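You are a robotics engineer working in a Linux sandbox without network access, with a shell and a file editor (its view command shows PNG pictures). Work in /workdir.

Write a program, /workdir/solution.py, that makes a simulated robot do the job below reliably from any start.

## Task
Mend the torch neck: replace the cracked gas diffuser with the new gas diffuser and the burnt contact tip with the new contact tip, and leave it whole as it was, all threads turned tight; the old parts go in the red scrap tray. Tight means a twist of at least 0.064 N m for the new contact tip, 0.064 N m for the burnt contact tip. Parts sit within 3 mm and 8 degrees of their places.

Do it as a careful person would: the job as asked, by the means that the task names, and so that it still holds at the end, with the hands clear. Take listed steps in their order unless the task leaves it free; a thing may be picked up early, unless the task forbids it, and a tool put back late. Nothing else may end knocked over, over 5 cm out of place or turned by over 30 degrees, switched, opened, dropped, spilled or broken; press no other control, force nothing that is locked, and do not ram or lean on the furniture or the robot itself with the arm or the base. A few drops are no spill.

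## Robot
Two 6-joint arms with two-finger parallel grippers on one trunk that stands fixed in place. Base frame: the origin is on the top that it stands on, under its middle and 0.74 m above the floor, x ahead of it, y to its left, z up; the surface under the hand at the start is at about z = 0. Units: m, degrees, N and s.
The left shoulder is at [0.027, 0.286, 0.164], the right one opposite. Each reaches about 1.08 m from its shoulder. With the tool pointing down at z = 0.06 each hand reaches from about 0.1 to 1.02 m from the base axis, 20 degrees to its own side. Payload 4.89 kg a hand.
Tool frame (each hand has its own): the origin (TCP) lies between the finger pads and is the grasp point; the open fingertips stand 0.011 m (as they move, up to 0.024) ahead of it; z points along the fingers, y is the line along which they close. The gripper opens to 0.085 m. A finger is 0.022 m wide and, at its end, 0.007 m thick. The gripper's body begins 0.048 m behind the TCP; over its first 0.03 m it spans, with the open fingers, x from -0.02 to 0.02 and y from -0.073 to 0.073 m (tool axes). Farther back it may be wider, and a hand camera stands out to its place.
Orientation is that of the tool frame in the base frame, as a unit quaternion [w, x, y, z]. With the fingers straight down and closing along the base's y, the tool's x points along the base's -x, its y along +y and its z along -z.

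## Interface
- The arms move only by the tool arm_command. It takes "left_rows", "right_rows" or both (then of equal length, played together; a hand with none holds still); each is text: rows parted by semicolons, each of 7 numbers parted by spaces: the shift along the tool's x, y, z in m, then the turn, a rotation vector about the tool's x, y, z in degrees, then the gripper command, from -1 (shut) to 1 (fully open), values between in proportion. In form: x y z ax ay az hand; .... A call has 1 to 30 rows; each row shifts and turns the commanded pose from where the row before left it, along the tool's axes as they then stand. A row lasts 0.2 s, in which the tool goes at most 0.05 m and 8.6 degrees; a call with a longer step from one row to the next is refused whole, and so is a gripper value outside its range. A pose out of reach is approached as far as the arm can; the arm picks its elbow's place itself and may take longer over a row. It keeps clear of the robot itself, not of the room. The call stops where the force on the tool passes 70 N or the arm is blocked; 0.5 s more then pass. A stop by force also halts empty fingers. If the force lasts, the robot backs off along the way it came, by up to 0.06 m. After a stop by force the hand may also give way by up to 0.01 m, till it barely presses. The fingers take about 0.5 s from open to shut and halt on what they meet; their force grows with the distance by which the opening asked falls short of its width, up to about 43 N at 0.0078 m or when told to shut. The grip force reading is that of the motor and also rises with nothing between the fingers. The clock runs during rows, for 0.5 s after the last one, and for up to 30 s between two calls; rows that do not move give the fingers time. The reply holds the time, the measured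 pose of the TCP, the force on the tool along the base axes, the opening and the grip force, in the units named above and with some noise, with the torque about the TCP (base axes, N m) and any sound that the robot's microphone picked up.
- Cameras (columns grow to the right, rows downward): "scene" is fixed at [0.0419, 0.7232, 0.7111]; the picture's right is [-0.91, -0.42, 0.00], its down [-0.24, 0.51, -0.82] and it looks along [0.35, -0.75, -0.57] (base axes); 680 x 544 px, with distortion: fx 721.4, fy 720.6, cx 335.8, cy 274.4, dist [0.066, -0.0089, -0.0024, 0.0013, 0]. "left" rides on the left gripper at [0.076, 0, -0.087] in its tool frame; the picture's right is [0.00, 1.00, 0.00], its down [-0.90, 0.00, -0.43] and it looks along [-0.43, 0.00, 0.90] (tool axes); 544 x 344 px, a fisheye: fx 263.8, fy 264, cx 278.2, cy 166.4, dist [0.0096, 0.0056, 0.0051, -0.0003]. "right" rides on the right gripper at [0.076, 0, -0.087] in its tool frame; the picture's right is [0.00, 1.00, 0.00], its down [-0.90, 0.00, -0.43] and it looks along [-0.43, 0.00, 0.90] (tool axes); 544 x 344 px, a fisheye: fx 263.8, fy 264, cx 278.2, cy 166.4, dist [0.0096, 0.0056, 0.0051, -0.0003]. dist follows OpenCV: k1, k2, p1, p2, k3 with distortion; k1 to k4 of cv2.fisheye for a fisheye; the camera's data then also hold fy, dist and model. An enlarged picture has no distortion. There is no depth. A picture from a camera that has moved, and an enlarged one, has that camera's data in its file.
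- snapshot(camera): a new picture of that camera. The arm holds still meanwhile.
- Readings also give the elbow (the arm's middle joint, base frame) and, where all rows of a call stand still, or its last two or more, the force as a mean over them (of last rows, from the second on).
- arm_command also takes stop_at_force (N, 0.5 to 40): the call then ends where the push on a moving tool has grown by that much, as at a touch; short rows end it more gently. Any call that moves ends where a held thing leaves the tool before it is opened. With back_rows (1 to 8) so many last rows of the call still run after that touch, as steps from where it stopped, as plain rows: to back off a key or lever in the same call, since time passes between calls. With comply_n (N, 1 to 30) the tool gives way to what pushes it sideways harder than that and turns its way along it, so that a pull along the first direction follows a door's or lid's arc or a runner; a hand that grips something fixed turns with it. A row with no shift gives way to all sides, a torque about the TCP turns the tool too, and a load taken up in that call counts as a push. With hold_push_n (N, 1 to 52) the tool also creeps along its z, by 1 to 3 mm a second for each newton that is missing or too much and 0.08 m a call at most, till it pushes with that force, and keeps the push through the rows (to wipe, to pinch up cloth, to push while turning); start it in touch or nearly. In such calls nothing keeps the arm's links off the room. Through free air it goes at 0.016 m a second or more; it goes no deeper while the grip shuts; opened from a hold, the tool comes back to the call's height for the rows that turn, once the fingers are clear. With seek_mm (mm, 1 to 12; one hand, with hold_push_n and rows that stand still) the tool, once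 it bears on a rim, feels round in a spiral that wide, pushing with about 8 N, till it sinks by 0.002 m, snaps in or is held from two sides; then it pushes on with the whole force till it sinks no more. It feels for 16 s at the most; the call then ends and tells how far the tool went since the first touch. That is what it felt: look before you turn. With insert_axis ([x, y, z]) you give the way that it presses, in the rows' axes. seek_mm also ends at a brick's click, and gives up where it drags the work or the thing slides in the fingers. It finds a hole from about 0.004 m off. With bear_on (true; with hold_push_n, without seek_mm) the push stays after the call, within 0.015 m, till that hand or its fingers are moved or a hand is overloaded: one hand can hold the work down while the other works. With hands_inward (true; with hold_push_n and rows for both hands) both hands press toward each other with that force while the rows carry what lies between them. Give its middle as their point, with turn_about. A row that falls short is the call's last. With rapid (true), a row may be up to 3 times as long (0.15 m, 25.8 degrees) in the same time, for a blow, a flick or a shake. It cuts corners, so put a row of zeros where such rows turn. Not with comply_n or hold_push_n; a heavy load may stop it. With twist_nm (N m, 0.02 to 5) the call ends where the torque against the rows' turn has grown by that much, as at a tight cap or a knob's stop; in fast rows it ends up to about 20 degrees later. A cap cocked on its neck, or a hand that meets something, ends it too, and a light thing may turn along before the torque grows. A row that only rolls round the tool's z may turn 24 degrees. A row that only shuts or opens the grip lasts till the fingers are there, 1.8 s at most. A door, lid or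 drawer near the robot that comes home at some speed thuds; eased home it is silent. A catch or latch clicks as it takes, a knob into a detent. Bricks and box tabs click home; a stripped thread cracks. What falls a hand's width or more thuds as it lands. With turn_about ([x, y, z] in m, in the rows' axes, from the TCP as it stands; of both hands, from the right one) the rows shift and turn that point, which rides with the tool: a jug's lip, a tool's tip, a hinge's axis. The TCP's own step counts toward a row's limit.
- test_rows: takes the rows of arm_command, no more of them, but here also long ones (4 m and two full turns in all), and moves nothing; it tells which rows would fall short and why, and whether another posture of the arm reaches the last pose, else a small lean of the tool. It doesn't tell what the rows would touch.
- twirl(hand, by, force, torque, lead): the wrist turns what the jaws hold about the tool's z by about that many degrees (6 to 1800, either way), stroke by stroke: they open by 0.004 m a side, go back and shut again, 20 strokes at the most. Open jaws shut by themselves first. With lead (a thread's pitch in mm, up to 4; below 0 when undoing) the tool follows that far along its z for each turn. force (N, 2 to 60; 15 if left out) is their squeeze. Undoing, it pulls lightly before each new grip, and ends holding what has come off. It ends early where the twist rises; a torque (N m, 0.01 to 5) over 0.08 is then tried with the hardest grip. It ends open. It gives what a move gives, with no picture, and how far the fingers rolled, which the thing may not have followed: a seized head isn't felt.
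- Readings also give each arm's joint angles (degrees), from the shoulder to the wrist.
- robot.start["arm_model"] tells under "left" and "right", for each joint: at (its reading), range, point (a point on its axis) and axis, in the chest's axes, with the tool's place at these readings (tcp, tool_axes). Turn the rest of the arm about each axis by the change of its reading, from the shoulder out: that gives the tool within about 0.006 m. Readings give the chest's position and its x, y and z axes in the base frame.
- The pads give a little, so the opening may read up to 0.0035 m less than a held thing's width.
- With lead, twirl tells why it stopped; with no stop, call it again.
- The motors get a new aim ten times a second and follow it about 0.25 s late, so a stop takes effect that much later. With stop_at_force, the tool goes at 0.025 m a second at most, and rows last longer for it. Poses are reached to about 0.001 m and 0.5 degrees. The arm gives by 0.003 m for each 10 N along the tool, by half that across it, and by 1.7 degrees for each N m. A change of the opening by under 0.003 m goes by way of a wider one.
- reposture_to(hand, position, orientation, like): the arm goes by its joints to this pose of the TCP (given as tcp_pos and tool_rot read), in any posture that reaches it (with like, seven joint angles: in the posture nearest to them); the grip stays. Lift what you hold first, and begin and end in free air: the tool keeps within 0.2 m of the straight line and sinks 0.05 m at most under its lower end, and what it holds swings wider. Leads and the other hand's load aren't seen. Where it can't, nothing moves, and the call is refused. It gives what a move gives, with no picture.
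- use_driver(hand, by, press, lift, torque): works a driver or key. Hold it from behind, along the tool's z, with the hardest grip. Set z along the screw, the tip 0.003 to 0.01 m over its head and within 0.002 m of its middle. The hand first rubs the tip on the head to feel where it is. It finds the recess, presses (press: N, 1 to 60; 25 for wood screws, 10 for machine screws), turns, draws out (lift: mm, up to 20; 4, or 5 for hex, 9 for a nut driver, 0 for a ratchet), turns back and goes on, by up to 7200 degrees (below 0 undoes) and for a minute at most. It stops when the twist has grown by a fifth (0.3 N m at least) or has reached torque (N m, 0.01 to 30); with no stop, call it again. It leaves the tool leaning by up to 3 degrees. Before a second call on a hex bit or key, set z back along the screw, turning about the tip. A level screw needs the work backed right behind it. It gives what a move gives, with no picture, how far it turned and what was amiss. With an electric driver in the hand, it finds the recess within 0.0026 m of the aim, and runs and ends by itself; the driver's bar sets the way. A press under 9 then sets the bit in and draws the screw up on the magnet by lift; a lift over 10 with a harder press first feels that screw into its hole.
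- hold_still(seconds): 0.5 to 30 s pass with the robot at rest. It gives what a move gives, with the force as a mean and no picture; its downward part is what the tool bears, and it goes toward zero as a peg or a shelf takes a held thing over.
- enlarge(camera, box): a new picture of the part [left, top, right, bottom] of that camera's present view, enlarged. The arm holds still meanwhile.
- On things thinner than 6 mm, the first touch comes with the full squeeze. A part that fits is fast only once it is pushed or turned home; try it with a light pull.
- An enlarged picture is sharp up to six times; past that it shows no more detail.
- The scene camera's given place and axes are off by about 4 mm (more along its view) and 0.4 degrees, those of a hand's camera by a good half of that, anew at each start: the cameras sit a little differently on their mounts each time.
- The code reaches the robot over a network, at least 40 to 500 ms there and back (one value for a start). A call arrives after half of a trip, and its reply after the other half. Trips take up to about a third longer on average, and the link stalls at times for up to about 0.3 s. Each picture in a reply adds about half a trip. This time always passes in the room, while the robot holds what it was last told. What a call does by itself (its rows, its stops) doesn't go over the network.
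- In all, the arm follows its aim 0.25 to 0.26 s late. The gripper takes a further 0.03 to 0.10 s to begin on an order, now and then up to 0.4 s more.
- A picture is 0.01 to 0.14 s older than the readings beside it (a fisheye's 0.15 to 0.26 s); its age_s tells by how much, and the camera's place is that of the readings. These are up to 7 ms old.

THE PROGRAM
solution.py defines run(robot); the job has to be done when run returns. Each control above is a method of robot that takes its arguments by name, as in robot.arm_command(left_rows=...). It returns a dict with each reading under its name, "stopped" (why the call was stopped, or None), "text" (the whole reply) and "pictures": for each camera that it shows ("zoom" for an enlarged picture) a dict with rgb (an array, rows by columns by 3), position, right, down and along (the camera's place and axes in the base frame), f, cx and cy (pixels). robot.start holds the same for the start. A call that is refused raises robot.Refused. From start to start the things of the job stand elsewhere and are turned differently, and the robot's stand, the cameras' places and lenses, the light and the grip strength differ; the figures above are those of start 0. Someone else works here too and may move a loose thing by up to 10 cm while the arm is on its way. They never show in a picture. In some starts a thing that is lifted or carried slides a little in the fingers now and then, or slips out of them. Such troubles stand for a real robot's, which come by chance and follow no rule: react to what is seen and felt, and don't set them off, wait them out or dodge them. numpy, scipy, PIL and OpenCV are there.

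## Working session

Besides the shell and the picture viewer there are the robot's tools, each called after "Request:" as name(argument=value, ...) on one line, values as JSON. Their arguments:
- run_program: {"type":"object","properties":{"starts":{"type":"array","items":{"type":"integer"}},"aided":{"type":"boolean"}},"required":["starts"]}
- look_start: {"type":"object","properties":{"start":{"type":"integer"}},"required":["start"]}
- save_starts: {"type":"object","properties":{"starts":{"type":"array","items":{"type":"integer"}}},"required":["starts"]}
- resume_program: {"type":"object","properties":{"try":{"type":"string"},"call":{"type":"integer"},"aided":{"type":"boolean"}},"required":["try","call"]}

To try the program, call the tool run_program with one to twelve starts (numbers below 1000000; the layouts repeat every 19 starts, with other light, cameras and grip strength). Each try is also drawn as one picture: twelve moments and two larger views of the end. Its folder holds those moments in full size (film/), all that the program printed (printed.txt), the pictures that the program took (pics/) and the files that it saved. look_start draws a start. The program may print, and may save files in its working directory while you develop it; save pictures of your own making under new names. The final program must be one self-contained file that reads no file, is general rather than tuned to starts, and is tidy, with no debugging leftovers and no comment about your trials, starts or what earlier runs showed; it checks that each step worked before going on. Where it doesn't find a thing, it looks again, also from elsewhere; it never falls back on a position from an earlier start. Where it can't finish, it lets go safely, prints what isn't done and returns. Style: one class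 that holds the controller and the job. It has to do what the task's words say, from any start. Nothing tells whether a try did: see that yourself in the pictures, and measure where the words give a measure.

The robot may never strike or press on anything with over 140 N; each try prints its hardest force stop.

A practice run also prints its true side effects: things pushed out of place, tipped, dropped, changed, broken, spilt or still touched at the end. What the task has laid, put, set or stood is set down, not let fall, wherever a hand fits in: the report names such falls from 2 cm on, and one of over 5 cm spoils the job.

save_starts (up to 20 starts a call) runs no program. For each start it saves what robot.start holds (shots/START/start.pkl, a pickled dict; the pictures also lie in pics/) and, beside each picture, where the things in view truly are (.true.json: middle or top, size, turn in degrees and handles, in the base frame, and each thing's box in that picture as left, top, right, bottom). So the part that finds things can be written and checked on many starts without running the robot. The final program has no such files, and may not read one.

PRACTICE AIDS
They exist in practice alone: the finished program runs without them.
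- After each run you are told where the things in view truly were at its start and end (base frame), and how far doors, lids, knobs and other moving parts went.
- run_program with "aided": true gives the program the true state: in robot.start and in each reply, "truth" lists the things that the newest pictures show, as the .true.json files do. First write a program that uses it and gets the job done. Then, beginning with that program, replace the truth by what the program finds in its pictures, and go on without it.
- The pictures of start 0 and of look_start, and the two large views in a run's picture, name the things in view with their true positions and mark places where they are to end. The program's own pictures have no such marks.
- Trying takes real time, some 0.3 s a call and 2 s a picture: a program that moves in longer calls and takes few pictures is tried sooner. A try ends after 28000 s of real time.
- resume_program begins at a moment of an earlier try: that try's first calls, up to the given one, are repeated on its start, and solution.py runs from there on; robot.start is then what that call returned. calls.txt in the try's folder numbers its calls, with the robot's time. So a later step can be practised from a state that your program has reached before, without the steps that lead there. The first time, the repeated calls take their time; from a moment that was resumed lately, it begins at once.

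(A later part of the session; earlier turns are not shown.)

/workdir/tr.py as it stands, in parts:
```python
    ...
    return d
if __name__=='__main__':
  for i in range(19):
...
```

View /workdir/pics/m2.png

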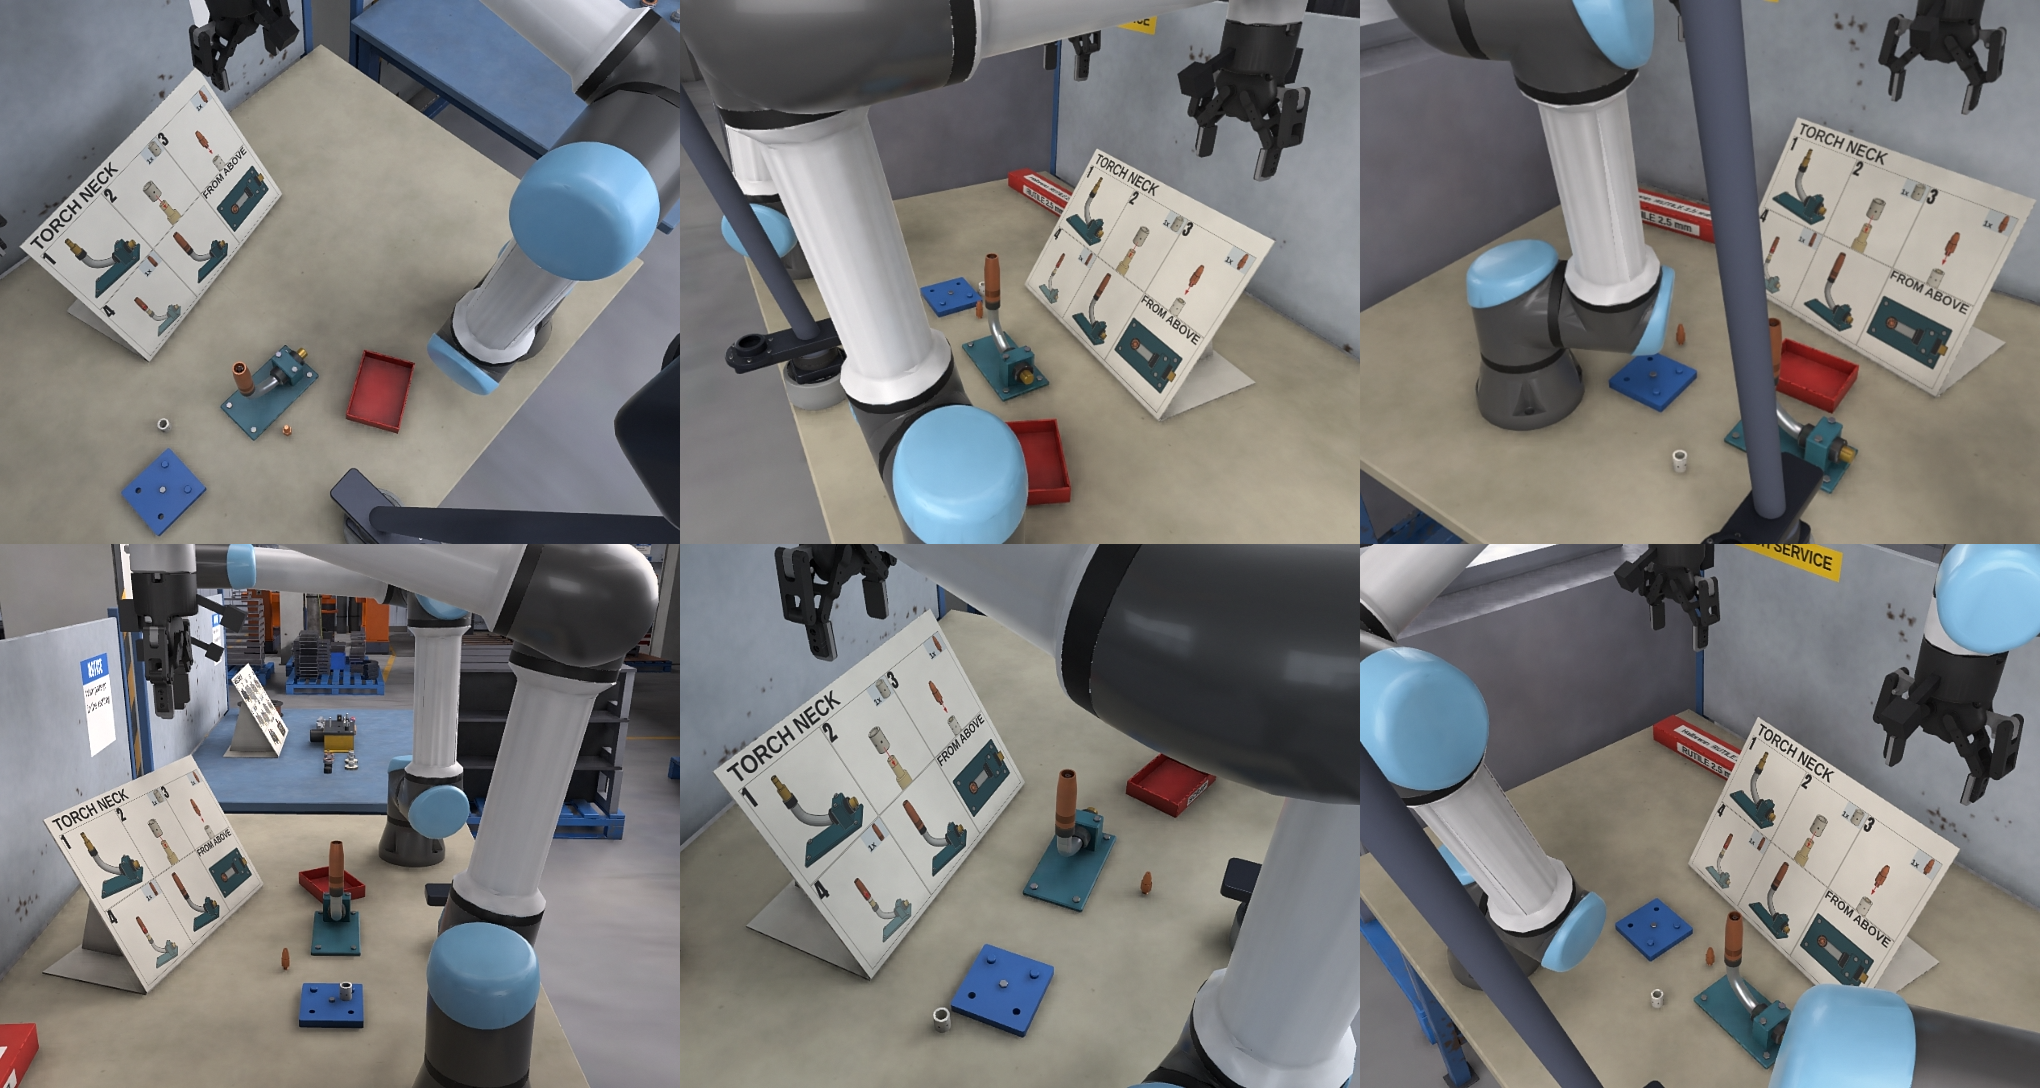

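```bash
cd /workdir; cat shots/10/pics/000_scene.true.json; cat > solution.py <<'E'
import numpy as np
def run(robot):
    print(robot.start.keys())
    print([a for a in dir(robot) if not a.startswith('_')])
    print(robot.start.get('truth'))
    for box in ([0,130,340,470],[0,230,150,360],[110,180,240,320],[190,140,310,270],[50,320,190,460],[160,270,290,400],[225,230,335,340],[340,275,450,435],[260,450,380,544],[270,385,320,435],[430,360,480,400],[440,290,545,380],[360,280,415,360]):
        r=robot.enlarge(camera='scene',box=box)
        print(r['text']); print({k:(v if k!='rgb' else v.shape) for k,v in r['pictures']['zoom'].items()})
E
```

```text
{"time_s": 0.0, "things": [{"name": "new gas diffuser", "centre": [0.165, 0.044, 0.009], "size": [0.019, 0.019, 0.022], "yaw": -89.0, "tilt": 90, "foot_top_z": [-0.003, 0.021], "box": [225, 256, 241, 269]}, {"name": "new contact tip", "centre": [0.041, 0.242, 0.019], "size": [0.015, 0.013, 0.037], "yaw": -141.0, "tilt": 0, "foot_top_z": [0.0, 0.037], "box": [155, 167, 165, 186]}, {"name": "gas nozzle", "centre": [0.225, 0.05, 0.152], "size": [0.025, 0.025, 0.077], "yaw": -90.0, "tilt": 0, "foot_top_z": [0.113, 0.19], "box": [256, 163, 276, 214]}, {"name": "burnt contact tip", "centre": [0.225, 0.05, 0.169], "size": [0.015, 0.013, 0.037], "yaw": -90.0, "tilt": 0, "foot_top_z": [0.151, 0.188], "box": [261, 167, 267, 171]}, {"name": "red scrap tray", "top": [0.248, -0.223, 0.004], "size": [0.11, 0.08], "yaw": -116.0}, {"name": "leaflet", "centre": [0.564, 0.011, 0.133], "size": [0.42, 0.193, 0.265], "yaw": -72.0, "tilt": 0, "foot_top_z": [0.0, 0.265], "box": [378, 31, 683, 396]}]}
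```

Request:
run_program(starts=[0], aided=true)

```text
start 0: the program ran to its end; ended at 2 s after 13 calls; force stops 0; side effects: none; picture: runs/002_start0/film.png
truly, at the start (base frame, m): new gas diffuser middle [0.372, 0.123, 0.011], turned 70.0 degrees; new contact tip middle [0.192, -0.014, 0.019], turned -63.0 degrees; gas nozzle middle [0.275, 0.05, 0.152], turned -90.0 degrees; burnt contact tip middle [0.275, 0.05, 0.169], turned -90.0 degrees; red scrap tray top [0.175, -0.141, 0.004], turned -63.0 degrees; leaflet middle [0.576, 0.067, 0.133], turned -107.0 degrees
truly, at the end (base frame, m): new gas diffuser middle [0.372, 0.123, 0.011], turned 70.0 degrees; new contact tip middle [0.192, -0.014, 0.019], turned -63.0 degrees; gas nozzle middle [0.275, 0.05, 0.152], turned -90.0 degrees; burnt contact tip middle [0.275, 0.05, 0.169], turned -90.0 degrees; red scrap tray top [0.175, -0.141, 0.004], turned -63.0 degrees; leaflet middle [0.576, 0.067, 0.133], turned -107.0 degrees
, 'cx': 1177.5, 'cy': -178.1, 'age_s': 0.098, 'rgb': (545, 680, 3)}
4.19 times; it has an f, cx and cy of its own
{'position': array([0.0419, 0.7232, 0.7111]), 'right': array([-0.9081, -0.4188,  0.    ]), 'down': array([-0.2373,  0.5145, -0.824 ]), 'along': array([ 0.3451, -0.7483, -0.5666]), 'f': 3025.2, 'cx': 803.3, 'cy': 18.4, 'age_s': 0.095, 'rgb': (545, 680, 3)}
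4.95 times; it has an f, cx and cy of its own
{'position': array([0.0419, 0.7232, 0.7111]), 'right': array([-0.9081, -0.4188,  0.    ]), 'down': array([-0.2373,  0.5145, -0.824 ]), 'along': array([ 0.3451, -0.7483, -0.5666]), 'f': 3572.4, 'cx': 615.9, 'cy': 219.9, 'age_s': 0.115, 'rgb': (545, 680, 3)}
3.41 times; it has an f, cx and cy of its own
{'position': array([0.0419, 0.7232, 0.7111]), 'right': array([-0.9081, -0.4188,  0.    ]), 'down': array([-0.2373,  0.5145, -0.824 ]), 'along': array([ 0.3451, -0.7483, -0.5666]), 'f': 2459.9, 'cx': 138.5, 'cy': -2.0, 'age_s': 0.098, 'rgb': (545, 680, 3)}
5.68 times; it has an f, cx and cy of its own
{'position': array([0.0419, 0.7232, 0.7111]), 'right': array([-0.9081, -0.4188,  0.    ]), 'down': array([-0.2373,  0.5145, -0.824 ]), 'along': array([ 0.3451, -0.7483, -0.5666]), 'f': 4099.2, 'cx': 429.8, 'cy': -987.7, 'age_s': 0.105, 'rgb': (545, 680, 3)}
10.93 times; it has an f, cx and cy of its own
{'position': array([0.0419, 0.7232, 0.7111]), 'right': array([-0.9081, -0.4188,  0.    ]), 'down': array([-0.2373,  0.5145, -0.824 ]), 'along': array([ 0.3451, -0.7483, -0.5666]), 'f': 7887.0, 'cx': 786.0, 'cy': -1210.1, 'age_s': 0.092, 'rgb': (545, 680, 3)}
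13.61 times; it has an f, cx and cy of its own
{'position': array([0.0419, 0.7232, 0.7111]), 'right': array([-0.9081, -0.4188,  0.    ]), 'down': array([-0.2373,  0.5145, -0.824 ]), 'along': array([ 0.3451, -0.7483, -0.5666]), 'f': 9815.3, 'cx': -1276.3, 'cy': -1162.8, 'age_s': 0.112, 'rgb': (545, 680, 3)}
6.07 times; it has an f, cx and cy of its own
{'position': array([0.0419, 0.7232, 0.7111]), 'right': array([-0.9081, -0.4188,  0.    ]), 'down': array([-0.2373,  0.5145, -0.824 ]), 'along': array([ 0.3451, -0.7483, -0.5666]), 'f': 4376.9, 'cx': -605.9, 'cy': -95.1, 'age_s': 0.109, 'rgb': (545, 680, 3)}
6.81 times; it has an f, cx and cy of its own
{'position': array([0.0419, 0.7232, 0.7111]), 'right': array([-0.9081, -0.4188,  0.    ]), 'down': array([-0.2373,  0.5145, -0.824 ]), 'along': array([ 0.3451, -0.7483, -0.5666]), 'f': 4912.5, 'cx': -11.8, 'cy': -38.3, 'age_s': 0.115, 'rgb': (545, 680, 3)}
```

```bash
cd /workdir; ls runs/002_start0 runs/002_start0/pics; head -c 1800 runs/002_start0/printed.txt; cat runs/002_start0/calls.txt; cat > mont.py <<'E'
import sys,cv2,numpy as np
def mont(files,out,cols=3,w=660,label=True):
    ims=[]
    for f in files:
        im=cv2.imread(f) if isinstance(f,str) else f
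        h=int(im.shape[0]*w/im.shape[1]); im=cv2.resize(im,(w,h),interpolation=cv2.INTER_CUBIC if w>im.shape[1] else cv2.INTER_AREA)
        if label and isinstance(f,str): cv2.putText(im,f.split('/')[-1][:-4],(4,14),0,0.45,(0,255,255),1)
        ims.append(im)
    H=max(i.shape[0] for i in ims)
    ims=[np.pad(i,((0,H-i.shape[0]),(0,0),(0,0))) for i in ims]
    while len(ims)%cols: ims.append(np.zeros_like(ims[0]))
    cv2.imwrite(out,np.vstack([np.hstack(ims[i:i+cols]) for i in range(0,len(ims),cols)]))
if __name__=='__main__':
    mont(sys.argv[4:],sys.argv[1],int(sys.argv[2]),int(sys.argv[3]))
E
python3 mont.py pics/a.png 4 480 $(ls runs/002_start0/pics/*zoom*.png | tail -12)
```

```text
runs/002_start0:
calls.txt
film
film.png
pics
printed.txt
solution.py

runs/002_start0/pics:
000_left.json
000_left.png
000_right.json
000_right.png
000_scene.json
000_scene.png
001_zoom.json
001_zoom.png
002_zoom.json
002_zoom.png
003_zoom.json
003_zoom.png
004_zoom.json
004_zoom.png
005_zoom.json
005_zoom.png
006_zoom.json
006_zoom.png
007_zoom.json
007_zoom.png
008_zoom.json
008_zoom.png
009_zoom.json
009_zoom.png
010_zoom.json
010_zoom.png
011_zoom.json
011_zoom.png
012_zoom.json
012_zoom.png
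013_zoom.json
013_zoom.png
dict_keys(['stopped', 'text', 'time_s', 'left_tcp_pos', 'left_tool_rot', 'left_force', 'left_wrist_torque', 'left_gripper_width', 'left_finger_force', 'left_joint angles', 'left_elbow', 'right_tcp_pos', 'right_tool_rot', 'right_force', 'right_wrist_torque', 'right_gripper_width', 'right_finger_force', 'right_joint angles', 'right_elbow', 'chest position', 'chest axes', 'truth', 'pictures', 'arm_model'])
['Refused', 'start']
[{'name': 'new gas diffuser', 'centre': [0.372, 0.123, 0.011], 'size': [0.019, 0.019, 0.022], 'yaw': 70.0, 'tilt': 0, 'foot_top_z': [0.0, 0.022]}, {'name': 'new contact tip', 'centre': [0.192, -0.014, 0.019], 'size': [0.015, 0.013, 0.037], 'yaw': -63.0, 'tilt': 0, 'foot_top_z': [0.0, 0.037]}, {'name': 'gas nozzle', 'centre': [0.275, 0.05, 0.152], 'size': [0.025, 0.025, 0.077], 'yaw': -90.0, 'tilt': 0, 'foot_top_z': [0.113, 0.19]}, {'name': 'burnt contact tip', 'centre': [0.275, 0.05, 0.169], 'size': [0.015, 0.013, 0.037], 'yaw': -90.0, 'tilt': 0, 'foot_top_z': [0.151, 0.188]}, {'name': 'red scrap tray', 'top': [0.175, -0.141, 0.004], 'size': [0.11, 0.08], 'yaw': -63.0}, {'name': 'leaflet', 'centre': [0.576, 0.067, 0.133], 'size': [0.42, 0.193, 0.265], 'yaw': -107.0, 'tilt': 0, 'foot_top_z': [0.0, 0.265]}]
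1.61 times; it has an f, cx and cy of its own
{'position': array([0.0419, 0.7232, 0.7111]), 'right': array([-0.9081, -0.4188,  0.    ]), 'down': array([-0.2373,  0.5145, -0.824 ]), 'along': array([ 0.3451, -0.7483, -0.5666]), 'f': 1159.5, 'cx': 547.3, 'cy': 231.3, 'age_s': 0.101, 'rgb': (545, 680, 3)}
4.21 times; it has an f, cx and cy of its own
{'position': array([0.0419, 0.7232, 0.7111]), 'right': array([-0.9081, -0.4188,  0.    ]), 'down': array([-0.2373,  0.5145, -0.824 ]), 'along': array([ 0.3451, -0.7483, -0.5666]), 'f': 3034.6, 'cx': 1427.4,1 0.1 s enlarge
2 0.2 s enlarge
3 0.4 s enlarge
4 0.5 s enlarge
5 0.6 s enlarge
6 0.8 s enlarge
7 0.9 s enlarge
8 1.0 s enlarge
9 1.2 s enlarge
10 1.3 s enlarge
11 1.4 s enlarge
12 1.5 s enlarge
13 1.7 s enlarge
```

View /workdir/pics/a.png

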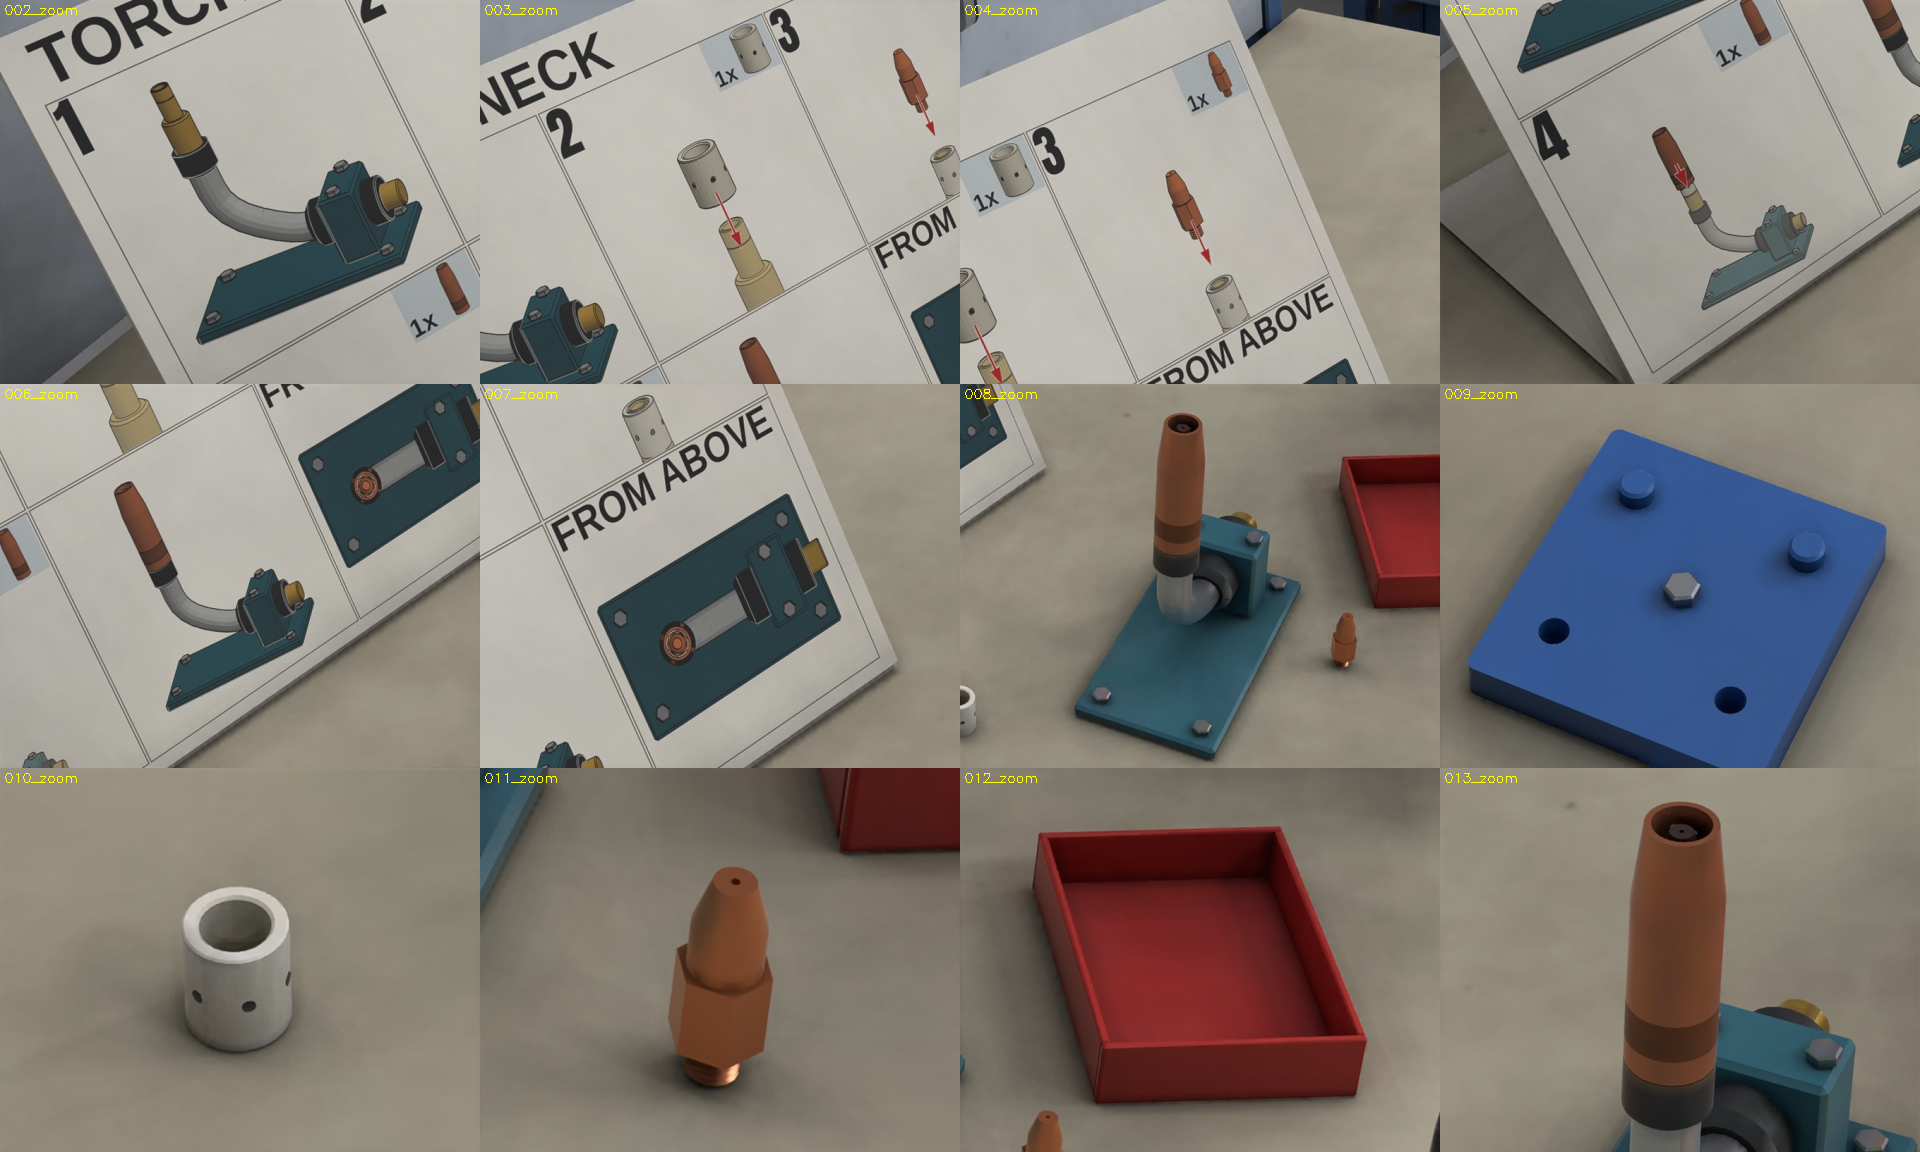

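```bash
cd /workdir; cat > lib0.py <<'E'
import numpy as np, time, pickle
from scipy.spatial.transform import Rotation as Rot
np.set_printoptions(precision=4,suppress=True,linewidth=200)
def down(yaw):
    "tool down; yaw=0: camera toward the robot"
    return Rot.from_euler('z',yaw,degrees=True).as_matrix()@np.diag([-1.,1,-1])
class B:
    def __init__(s,robot):
        s.r=robot; s.st=robot.start; s.g={h:s.st[h+'_gripper_width']/0.0425-1 for h in('left','right')}
        s.g={h:min(1,max(-1,v)) for h,v in s.g.items()}
        s.n=0
    def call(s,name,**k):
        o=getattr(s.r,name)(**k); s.n+=1
        if 'left_tcp_pos' in o: s.st=o
        return o
    def pose(s,h):
        q=s.st[h+'_tool_rot']; return np.array(s.st[h+'_tcp_pos']),Rot.from_quat([*q[1:],q[0]]).as_matrix()
    def rows(s,h,p1,R1,g,step=0.045,turn=8.):
        p,R=s.pose(h); p1=np.array(p1,float); R1=R if R1 is None else R1
        rv=Rot.from_matrix(R.T@R1).as_rotvec()
        n=int(max(1,np.ceil(np.linalg.norm(p1-p)/step),np.ceil(np.degrees(np.linalg.norm(rv))/turn)))
        out=[]
        for i in range(n):
            Ri=R@Rot.from_rotvec(rv*i/n).as_matrix()
            out.append([*(Ri.T@(p1-p)/n),*np.degrees(rv/n),g])
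        return out
    def txt(s,rows): return ';'.join(' '.join('%.5f'%v for v in r) for r in rows)
    def move(s,h,p,R=None,g=None,step=0.045,turn=8.,**k):
        if g is not None: s.g[h]=g
        rows=s.rows(h,p,R,s.g[h],step,turn)
        for i in range(0,len(rows),30):
            o=s.call('arm_command',**{h+'_rows':s.txt(rows[i:i+30])},**k)
            if o['stopped']: break
        s.show(h,'move',o,p); return o
    def grip(s,h,g):
        s.g[h]=g
        o=s.call('arm_command',**{h+'_rows':s.txt([[0]*6+[g]])}); s.show(h,'grip',o); return o
    def show(s,h,tag,o,p=None):
        P,R=s.pose(h)
        print(s.n,tag,h,'t',o.get('time_s'),'pos',P,'err',None if p is None else (P-p)*1000,'tilt',R[:2,2]*57.3,'yaw %.1f'%np.degrees(np.arctan2(-R[1,0],-R[0,0])),'F',o[h+'_force'],'T',o[h+'_wrist_torque'],'w',o[h+'_gripper_width'],'ff',o[h+'_finger_force'],'stop',o['stopped'],list(o.get('pictures',{})))
        extra=[l for l in o['text'].split('\n') if not l.startswith(('time_s','left_','right_','chest'))]
        if extra: print('     ',extra)
    def truth(s,o):
        return {t['name']:t for t in o.get('truth',[])}
    def proj(s,c,P):
        d=np.array(P)-c['position']; x,y,z=d@c['right'],d@c['down'],d@c['along']
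        if c.get('model')=='fisheye':
            r=np.hypot(x,y); th=np.arctan2(r,z); k=c['dist']; td=th*(1+k[0]*th**2+k[1]*th**4+k[2]*th**6+k[3]*th**8)
            return c['cx']+c['f']*td*x/r,c['cy']+c['fy']*td*y/r
        return c['cx']+c['f']*x/z,c['cy']+c['f']*y/z
    def cam(s,h):
        c=dict(s.r.start['pictures'][h]) if h in s.r.start.get('pictures',{}) else dict(f=263.8,fy=264,cx=278.2,cy=166.4,dist=[0,0,0,0],model='fisheye')
        if h=='scene': return c
        p,R=s.pose(h); c['position']=p+R@[0.076,0,-0.087]; c['right']=R@[0,1,0]; c['down']=R@[-.903,0,-.43]; c['along']=R@[-.43,0,.903]
        return c
    def zoom(s,h,P,half=45,c=None):
        u,v=s.proj(c or s.cam(h),P); a=0.8 if h=='scene' else 344/544
        o=s.call('enlarge',camera=h,box=[int(u-half),int(v-half*a),int(u+half),int(v+half*a)])
        print(s.n,'zoom',h,o['text'],{k:v for k,v in o['pictures']['zoom'].items() if k!='rgb'})
        return o
E
cat > e1.py <<'E'
def run(robot):
    b=B(robot); T=b.truth(robot.start); n=np.array(T['gas nozzle']['centre']); x,y=n[:2]
    b.move('left',[0.3,0.33,0.3],down(0))
    o=b.move('right',[x,y,0.26],down(0)); print(o['text'])
    b.move('right',[x,y,0.26],down(0))
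    b.call('snapshot',camera='right')
    b.zoom('right',[x,y,0.19])
    b.move('right',[x,y,0.158],down(0),g=0.1,step=0.02)
    b.move('right',[x,y,0.158],down(0))
    b.grip('right',-1)
    b.call('snapshot',camera='right')
    for dz in (1,2,3,4,6,8,10,12,15,20,25,30):
        b.move('right',[x,y,0.158+dz/1000],down(0),step=0.002)
    b.move('right',[x,y,0.26],down(0),step=0.01)
    o=b.call('snapshot',camera='right'); print(o['truth'])
    b.move('right',[x,y-0.2,0.26],down(0))
    o=b.zoom('scene',[x,y,0.15],50); print(o['truth'])
    print(robot.test_rows(right_rows='0 0 0 0 0 170 -1; 0 0 0 0 0 170 -1'))
E
cat lib0.py e1.py > solution.py
```

```text
(no output)
```

Request:
run_program(starts=[0], aided=true)

```text
start 0: the program ran to its end; ended at 25 s after 26 calls; force stops 0; side effects: neck nozzle is still touched; picture: runs/003_start0/film.png
truly, at the start (base frame, m): new gas diffuser middle [0.372, 0.123, 0.011], turned 70.0 degrees; new contact tip middle [0.192, -0.014, 0.019], turned -63.0 degrees; gas nozzle middle [0.275, 0.05, 0.152], turned -90.0 degrees; burnt contact tip middle [0.275, 0.05, 0.169], turned -90.0 degrees; red scrap tray top [0.175, -0.141, 0.004], turned -63.0 degrees; leaflet middle [0.576, 0.067, 0.133], turned -107.0 degrees
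truly, at the end (base frame, m): new gas diffuser middle [0.372, 0.123, 0.011], turned 70.0 degrees; new contact tip middle [0.192, -0.014, 0.019], turned -63.0 degrees; gas nozzle middle [0.272, -0.149, 0.25], turned -90.0 degrees; cracked gas diffuser middle [0.275, 0.05, 0.146], turned -90.0 degrees; burnt contact tip middle [0.275, 0.05, 0.169], turned -90.0 degrees; red scrap tray top [0.175, -0.141, 0.004], turned -63.0 degrees; red scrap tray middle [0.175, -0.141, 0.013], turned -63.0 degrees; leaflet middle [0.576, 0.067, 0.133], turned -107.0 degrees
.022]}, {'name': 'new contact tip', 'centre': [0.192, -0.014, 0.019], 'size': [0.015, 0.013, 0.037], 'yaw': -63.0, 'tilt': 0, 'foot_top_z': [0.0, 0.037]}, {'name': 'gas nozzle', 'centre': [0.272, -0.149, 0.251], 'size': [0.025, 0.025, 0.077], 'yaw': -90.0, 'tilt': 2, 'foot_top_z': [0.212, 0.29]}, {'name': 'cracked gas diffuser', 'centre': [0.275, 0.05, 0.146], 'size': [0.019, 0.019, 0.022], 'yaw': -90.0, 'tilt': 0, 'foot_top_z': [0.135, 0.157]}, {'name': 'burnt contact tip', 'centre': [0.275, 0.05, 0.169], 'size': [0.015, 0.013, 0.037], 'yaw': -90.0, 'tilt': 0, 'foot_top_z': [0.151, 0.188]}, {'name': 'red scrap tray', 'top': [0.175, -0.141, 0.004], 'size': [0.11, 0.08], 'yaw': -63.0}, {'name': 'red scrap tray', 'centre': [0.175, -0.141, 0.013], 'size': [0.12, 0.09, 0.026], 'yaw': -63.0, 'tilt': 0, 'foot_top_z': [0.0, 0.026]}, {'name': 'leaflet', 'centre': [0.576, 0.067, 0.133], 'size': [0.42, 0.193, 0.265], 'yaw': -107.0, 'tilt': 0, 'foot_top_z': [0.0, 0.265]}]
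{'stopped': None, 'text': 'right hand would fall short: row 1, 2 (row 1: joint 6 at its end (1 is at the shoulder); short by 0.002 m and 23.0 degrees; another posture of the arm reaches the last pose)', 'right hand would fall short': 'row 1, 2 (row 1: joint 6 at its end (1 is at the shoulder); short by 0.002 m and 23.0 degrees; another posture of the arm reaches the last pose)', 'truth': [{'name': 'new gas diffuser', 'centre': [0.372, 0.123, 0.011], 'size': [0.019, 0.019, 0.022], 'yaw': 70.0, 'tilt': 0, 'foot_top_z': [0.0, 0.022]}, {'name': 'new contact tip', 'centre': [0.192, -0.014, 0.019], 'size': [0.015, 0.013, 0.037], 'yaw': -63.0, 'tilt': 0, 'foot_top_z': [0.0, 0.037]}, {'name': 'gas nozzle', 'centre': [0.272, -0.149, 0.251], 'size': [0.025, 0.025, 0.077], 'yaw': -90.0, 'tilt': 2, 'foot_top_z': [0.212, 0.289]}, {'name': 'cracked gas diffuser', 'centre': [0.275, 0.05, 0.146], 'size': [0.019, 0.019, 0.022], 'yaw': -90.0, 'tilt': 0, 'foot_top_z': [0.135, 0.157]}, {'name': 'burnt contact tip', 'centre': [0.275, 0.05, 0.169], 'size': [0.015, 0.013, 0.037], 'yaw': -90.0, 'tilt': 0, 'foot_top_z': [0.151, 0.188]}, {'name': 'red scrap tray', 'top': [0.175, -0.141, 0.004], 'size': [0.11, 0.08], 'yaw': -63.0}, {'name': 'red scrap tray', 'centre': [0.175, -0.141, 0.013], 'size': [0.12, 0.09, 0.026], 'yaw': -63.0, 'tilt': 0, 'foot_top_z': [0.0, 0.026]}, {'name': 'leaflet', 'centre': [0.576, 0.067, 0.133], 'size': [0.42, 0.193, 0.265], 'yaw': -107.0, 'tilt': 0, 'foot_top_z': [0.0, 0.265]}], 'pictures': {}}
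```

```bash
cd /workdir; cut -c1-260 runs/003_start0/printed.txt | head -62; ls runs/003_start0/pics/*.png
```

```text
1 move left t 1.8 pos [0.2999 0.3307 0.2988] err [-0.1  0.7 -1.2] tilt [ 0.1146 -0.2292] yaw 0.0 F [-0.4, -0.3, 0.3] T [-0.01, -0.02, 0.0] w 0.0852 ff 0.0 stop None []
      ["left joints allow a turn about the tool's z of: [160.0, -180.0]"]
2 move right t 4.0 pos [0.2734 0.0501 0.2608] err [-1.6  0.1  0.8] tilt [ 0.1146 -0.3438] yaw 0.0 F [-0.7, 0.7, 1.0] T [-0.02, -0.02, -0.04] w 0.0852 ff 0.0 stop None []
      ["right joints allow a turn about the tool's z of: [120.0, -220.0]"]
time_s: 4.0
left_tcp_pos: [0.3001, 0.3305, 0.2992]
left_tool_rot: [0.0, 0.0, 1.0, 0.0]
left_force: [0.1, 0.6, 0.1]
left_wrist_torque: [0.0, 0.02, -0.01]
left_gripper_width: 0.0852
left_finger_force: 0.0
left_joint angles: [-11.1, -39.5, 0.0, 122.3, 82.8, 90.0, -11.1]
left_elbow: [-0.2044, 0.3626, 0.4924]
right_tcp_pos: [0.2734, 0.0501, 0.2608]
right_tool_rot: [0.001, 0.0, 1.0, -0.003]
right_force: [-0.7, 0.7, 1.0]
right_wrist_torque: [-0.02, -0.02, -0.04]
right_gripper_width: 0.0852
right_finger_force: 0.0
right_joint angles: [50.7, 2.3, 0.0, 100.3, 102.4, 90.2, 50.7]
right_elbow: [0.0653, -0.4019, 0.585]
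right joints allow a turn about the tool's z of: [120.0, -220.0]
chest position: [-0.0001, 0.0, 0.1639]
chest axes: [[1.0, 0.0, 0.0], [0.0, 1.0, 0.0], [0.0, 0.0, 1.0]]
3 move right t 4.8 pos [0.2762 0.0502 0.2599] err [ 1.2  0.2 -0.1] tilt [-0.2292  0.4584] yaw 0.0 F [-0.7, -0.8, -0.5] T [-0.03, 0.03, 0.0] w 0.0852 ff 0.1 stop None []
      ["right joints allow a turn about the tool's z of: [120.0, -220.0]"]
5 zoom right 5.96 times; it has an f, cx and cy of its own {'position': array([0.2005, 0.0489, 0.3476]), 'right': array([0.0011, 1.    , 0.0073]), 'down': array([ 0.9043, -0.0042,  0.427 ]), 'along': array([ 0.427 ,  0.0061, -0.9042]), 'f': 1573.1, 'cx': 279.4
6 move right t 6.8 pos [0.2741 0.0491 0.1567] err [-0.9 -0.9 -1.3] tilt [-0.1146 -0.2292] yaw -0.0 F [-0.3, -0.2, -0.5] T [0.02, 0.0, 0.01] w 0.0472 ff 0.1 stop None []
      ["right joints allow a turn about the tool's z of: [120.0, -220.0]"]
7 move right t 7.5 pos [0.2759 0.0496 0.1585] err [ 0.9 -0.4  0.5] tilt [0.3438 0.1146] yaw -0.0 F [-0.3, 0.3, -0.2] T [0.03, -0.01, -0.04] w 0.0472 ff 0.1 stop None []
      ["right joints allow a turn about the tool's z of: [120.0, -220.0]"]
8 grip right t 9.0 pos [0.2756 0.0499 0.1586] err None tilt [0.3438 0.    ] yaw -0.0 F [0.5, 0.3, -1.0] T [0.01, 0.01, -0.01] w 0.0247 ff 41.8 stop None []
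      ["right joints allow a turn about the tool's z of: [120.0, -220.0]"]
10 move right t 9.9 pos [0.2759 0.0498 0.1586] err [ 0.9 -0.2 -0.4] tilt [-0.1146  0.1146] yaw 0.0 F [0.0, -0.3, -0.3] T [0.03, -0.02, -0.01] w 0.0247 ff 42.2 stop None []
      ["right joints allow a turn about the tool's z of: [120.0, -220.0]"]
11 move right t 10.7 pos [0.2756 0.0499 0.1586] err [ 0.6 -0.1 -1.4] tilt [ 0.3438 -0.0003] yaw -0.1 F [3.2, -1.3, -1.7] T [0.01, -0.14, -0.01] w 0.0247 ff 42.3 stop None []
      ["right joints allow a turn about the tool's z of: [120.0, -220.0]"]
12 move right t 11.7 pos [0.2756 0.0499 0.1589] err [ 0.6 -0.1 -2.1] tilt [ 0.3438 -0.0003] yaw -0.1 F [5.9, 0.7, -9.3] T [0.04, -0.21, -0.01] w 0.0247 ff 42.1 stop None []
      ["right joints allow a turn about the tool's z of: [120.0, -220.0]"]
13 move right t 12.7 pos [0.2759 0.05   0.1622] err [0.9 0.  0.2] tilt [-0.4585 -0.1141] yaw -0.1 F [5.3, 0.0, -10.9] T [0.0, -0.23, -0.03] w 0.0247 ff 41.7 stop None []
      ["right joints allow a turn about the tool's z of: [120.0, -220.0]"]
14 move right t 13.8 pos [0.275  0.0501 0.1637] err [ 0.   0.1 -0.3] tilt [ 0.5733 -0.1129] yaw 0.3 F [7.8, -2.3, -7.3] T [-0.06, -0.36, -0.02] w 0.0247 ff 42.1 stop None []
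      ["right joints allow a turn about the tool's z of: [120.0, -220.0]"]
15 move right t 14.8 pos [0.2749 0.0498 0.1685] err [-0.1 -0.2  2.5] tilt [-0.1153  0.2289] yaw 0.3 F [7.0, -0.1, -4.7] T [0.03, -0.3, 0.0] w 0.0247 ff 42.6 stop None []
      ["right joints allow a turn about the tool's z of: [120.0, -220.0]"]
16 move right t 15.6 pos [0.2747 0.0501 0.1686] err [-0.3  0.1  0.6] tilt [ 0.1143 -0.1149] yaw -0.3 F [8.2, -2.5, -4.7] T [-0.07, -0.28, 0.05] w 0.0247 ff 42.5 stop None []
      ["right joints allow a turn about the tool's z of: [120.0, -220.0]"]
17 move right t 16.4 pos [0.2748 0.0503 0.1689] err [-0.2  0.3 -1.1] tilt [-0.1156 -0.3434] yaw -0.3 F [5.0, -3.9, -4.8] T [-0.18, -0.22, -0.02] w 0.0247 ff 41.5 stop None []
      ["right joints allow a turn about the tool's z of: [120.0, -220.0]"]
18 move right t 17.6 pos [0.2751 0.0498 0.1749] err [ 0.1 -0.2  1.9] tilt [-0.5737  0.3426] yaw 0.2 F [4.0, -1.3, -1.4] T [-0.02, -0.13, 0.0] w 0.0247 ff 42.5 stop None []
      ["right joints allow a turn about the tool's z of: [120.0, -220.0]", 'heard: pop']
19 move right t 18.5 pos [0.2745 0.05   0.1773] err [-0.5  0.  -0.7] tilt [-0.0002  0.1146] yaw 0.2 F [3.7, -0.5, -2.2] T [-0.04, -0.12, 0.0] w 0.0247 ff 41.8 stop None []
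      ["right joints allow a turn about the tool's z of: [120.0, -220.0]"]
20 move right t 19.7 pos [0.2746 0.0498 0.1838] err [-0.4 -0.2  0.8] tilt [-0.2289  0.1153] yaw -0.3 F [-0.1, -0.1, -1.6] T [0.03, 0.0, 0.02] w 0.0247 ff 42.6 stop None []
      ["right joints allow a turn about the tool's z of: [120.0, -220.0]"]
21 move right t 20.9 pos [0.2744 0.0505 0.1878] err [-0.6  0.5 -0.2] tilt [ 0.0007 -0.3438] yaw 0.2 F [-0.1, 0.1, -0.7] T [-0.01, 0.0, 0.01] w 0.0247 ff 42.3 stop None []
      ["right joints allow a turn about the tool's z of: [120.0, -220.0]"]
22 move right t 23.1 pos [0.274  0.0498 0.2604] err [-1.  -0.2  0.4] tilt [-0.2294  0.1141] yaw 0.2 F [0.5, 0.6, -0.6] T [0.04, 0.03, 0.01] w 0.0247 ff 42.9 stop None []
      ["right joints allow a turn about the tool's z of: [120.0, -220.0]"]
[{'name': 'new gas diffuser', 'centre': [0.372, 0.123, 0.011], 'size': [0.019, 0.019, 0.022], 'yaw': 70.0, 'tilt': 0, 'foot_top_z': [0.0, 0.022]}, {'name': 'new contact tip', 'centre': [0.192, -0.014, 0.019], 'size': [0.015, 0.013, 0.037], 'yaw': -63.0, 'tilt'
24 move right t 24.9 pos [ 0.273  -0.1488  0.2577] err [-2.   1.2 -2.3] tilt [0.3445 0.2282] yaw -0.3 F [0.0, -0.2, -1.6] T [-0.01, 0.03, 0.01] w 0.0247 ff 42.4 stop None []
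      ["right joints allow a turn about the tool's z of: [140.0, -200.0]"]
runs/003_start0/pics/000_left.png
runs/003_start0/pics/000_right.png
runs/003_start0/pics/000_scene.png
runs/003_start0/pics/004_right.png
runs/003_start0/pics/005_zoom.png
runs/003_start0/pics/010_right.png
runs/003_start0/pics/026_right.png
runs/003_start0/pics/029_zoom.png
```

```bash
cd /workdir; python3 mont.py pics/a.png 2 680 runs/003_start0/pics/{004_right,005_zoom,010_right,029_zoom}.png; cat runs/003_start0/calls.txt | tr '\n' '|'
```

```text
1 1.8 s arm_command|2 4.0 s arm_command|3 4.8 s arm_command|4 4.8 s snapshot|5 5.0 s enlarge|6 6.8 s arm_command|7 7.5 s arm_command|8 9.0 s arm_command|9 9.1 s snapshot|10 9.9 s arm_command|11 10.7 s arm_command|12 11.7 s arm_command|13 12.7 s arm_command|14 13.8 s arm_command|15 14.8 s arm_command|16 15.6 s arm_command|17 16.4 s arm_command|18 17.6 s arm_command|19 18.5 s arm_command|20 19.7 s arm_command|21 20.9 s arm_command|22 23.1 s arm_command|23 23.1 s snapshot|24 24.9 s arm_command|25 25.0 s enlarge|26 25.1 s test_rows|
```

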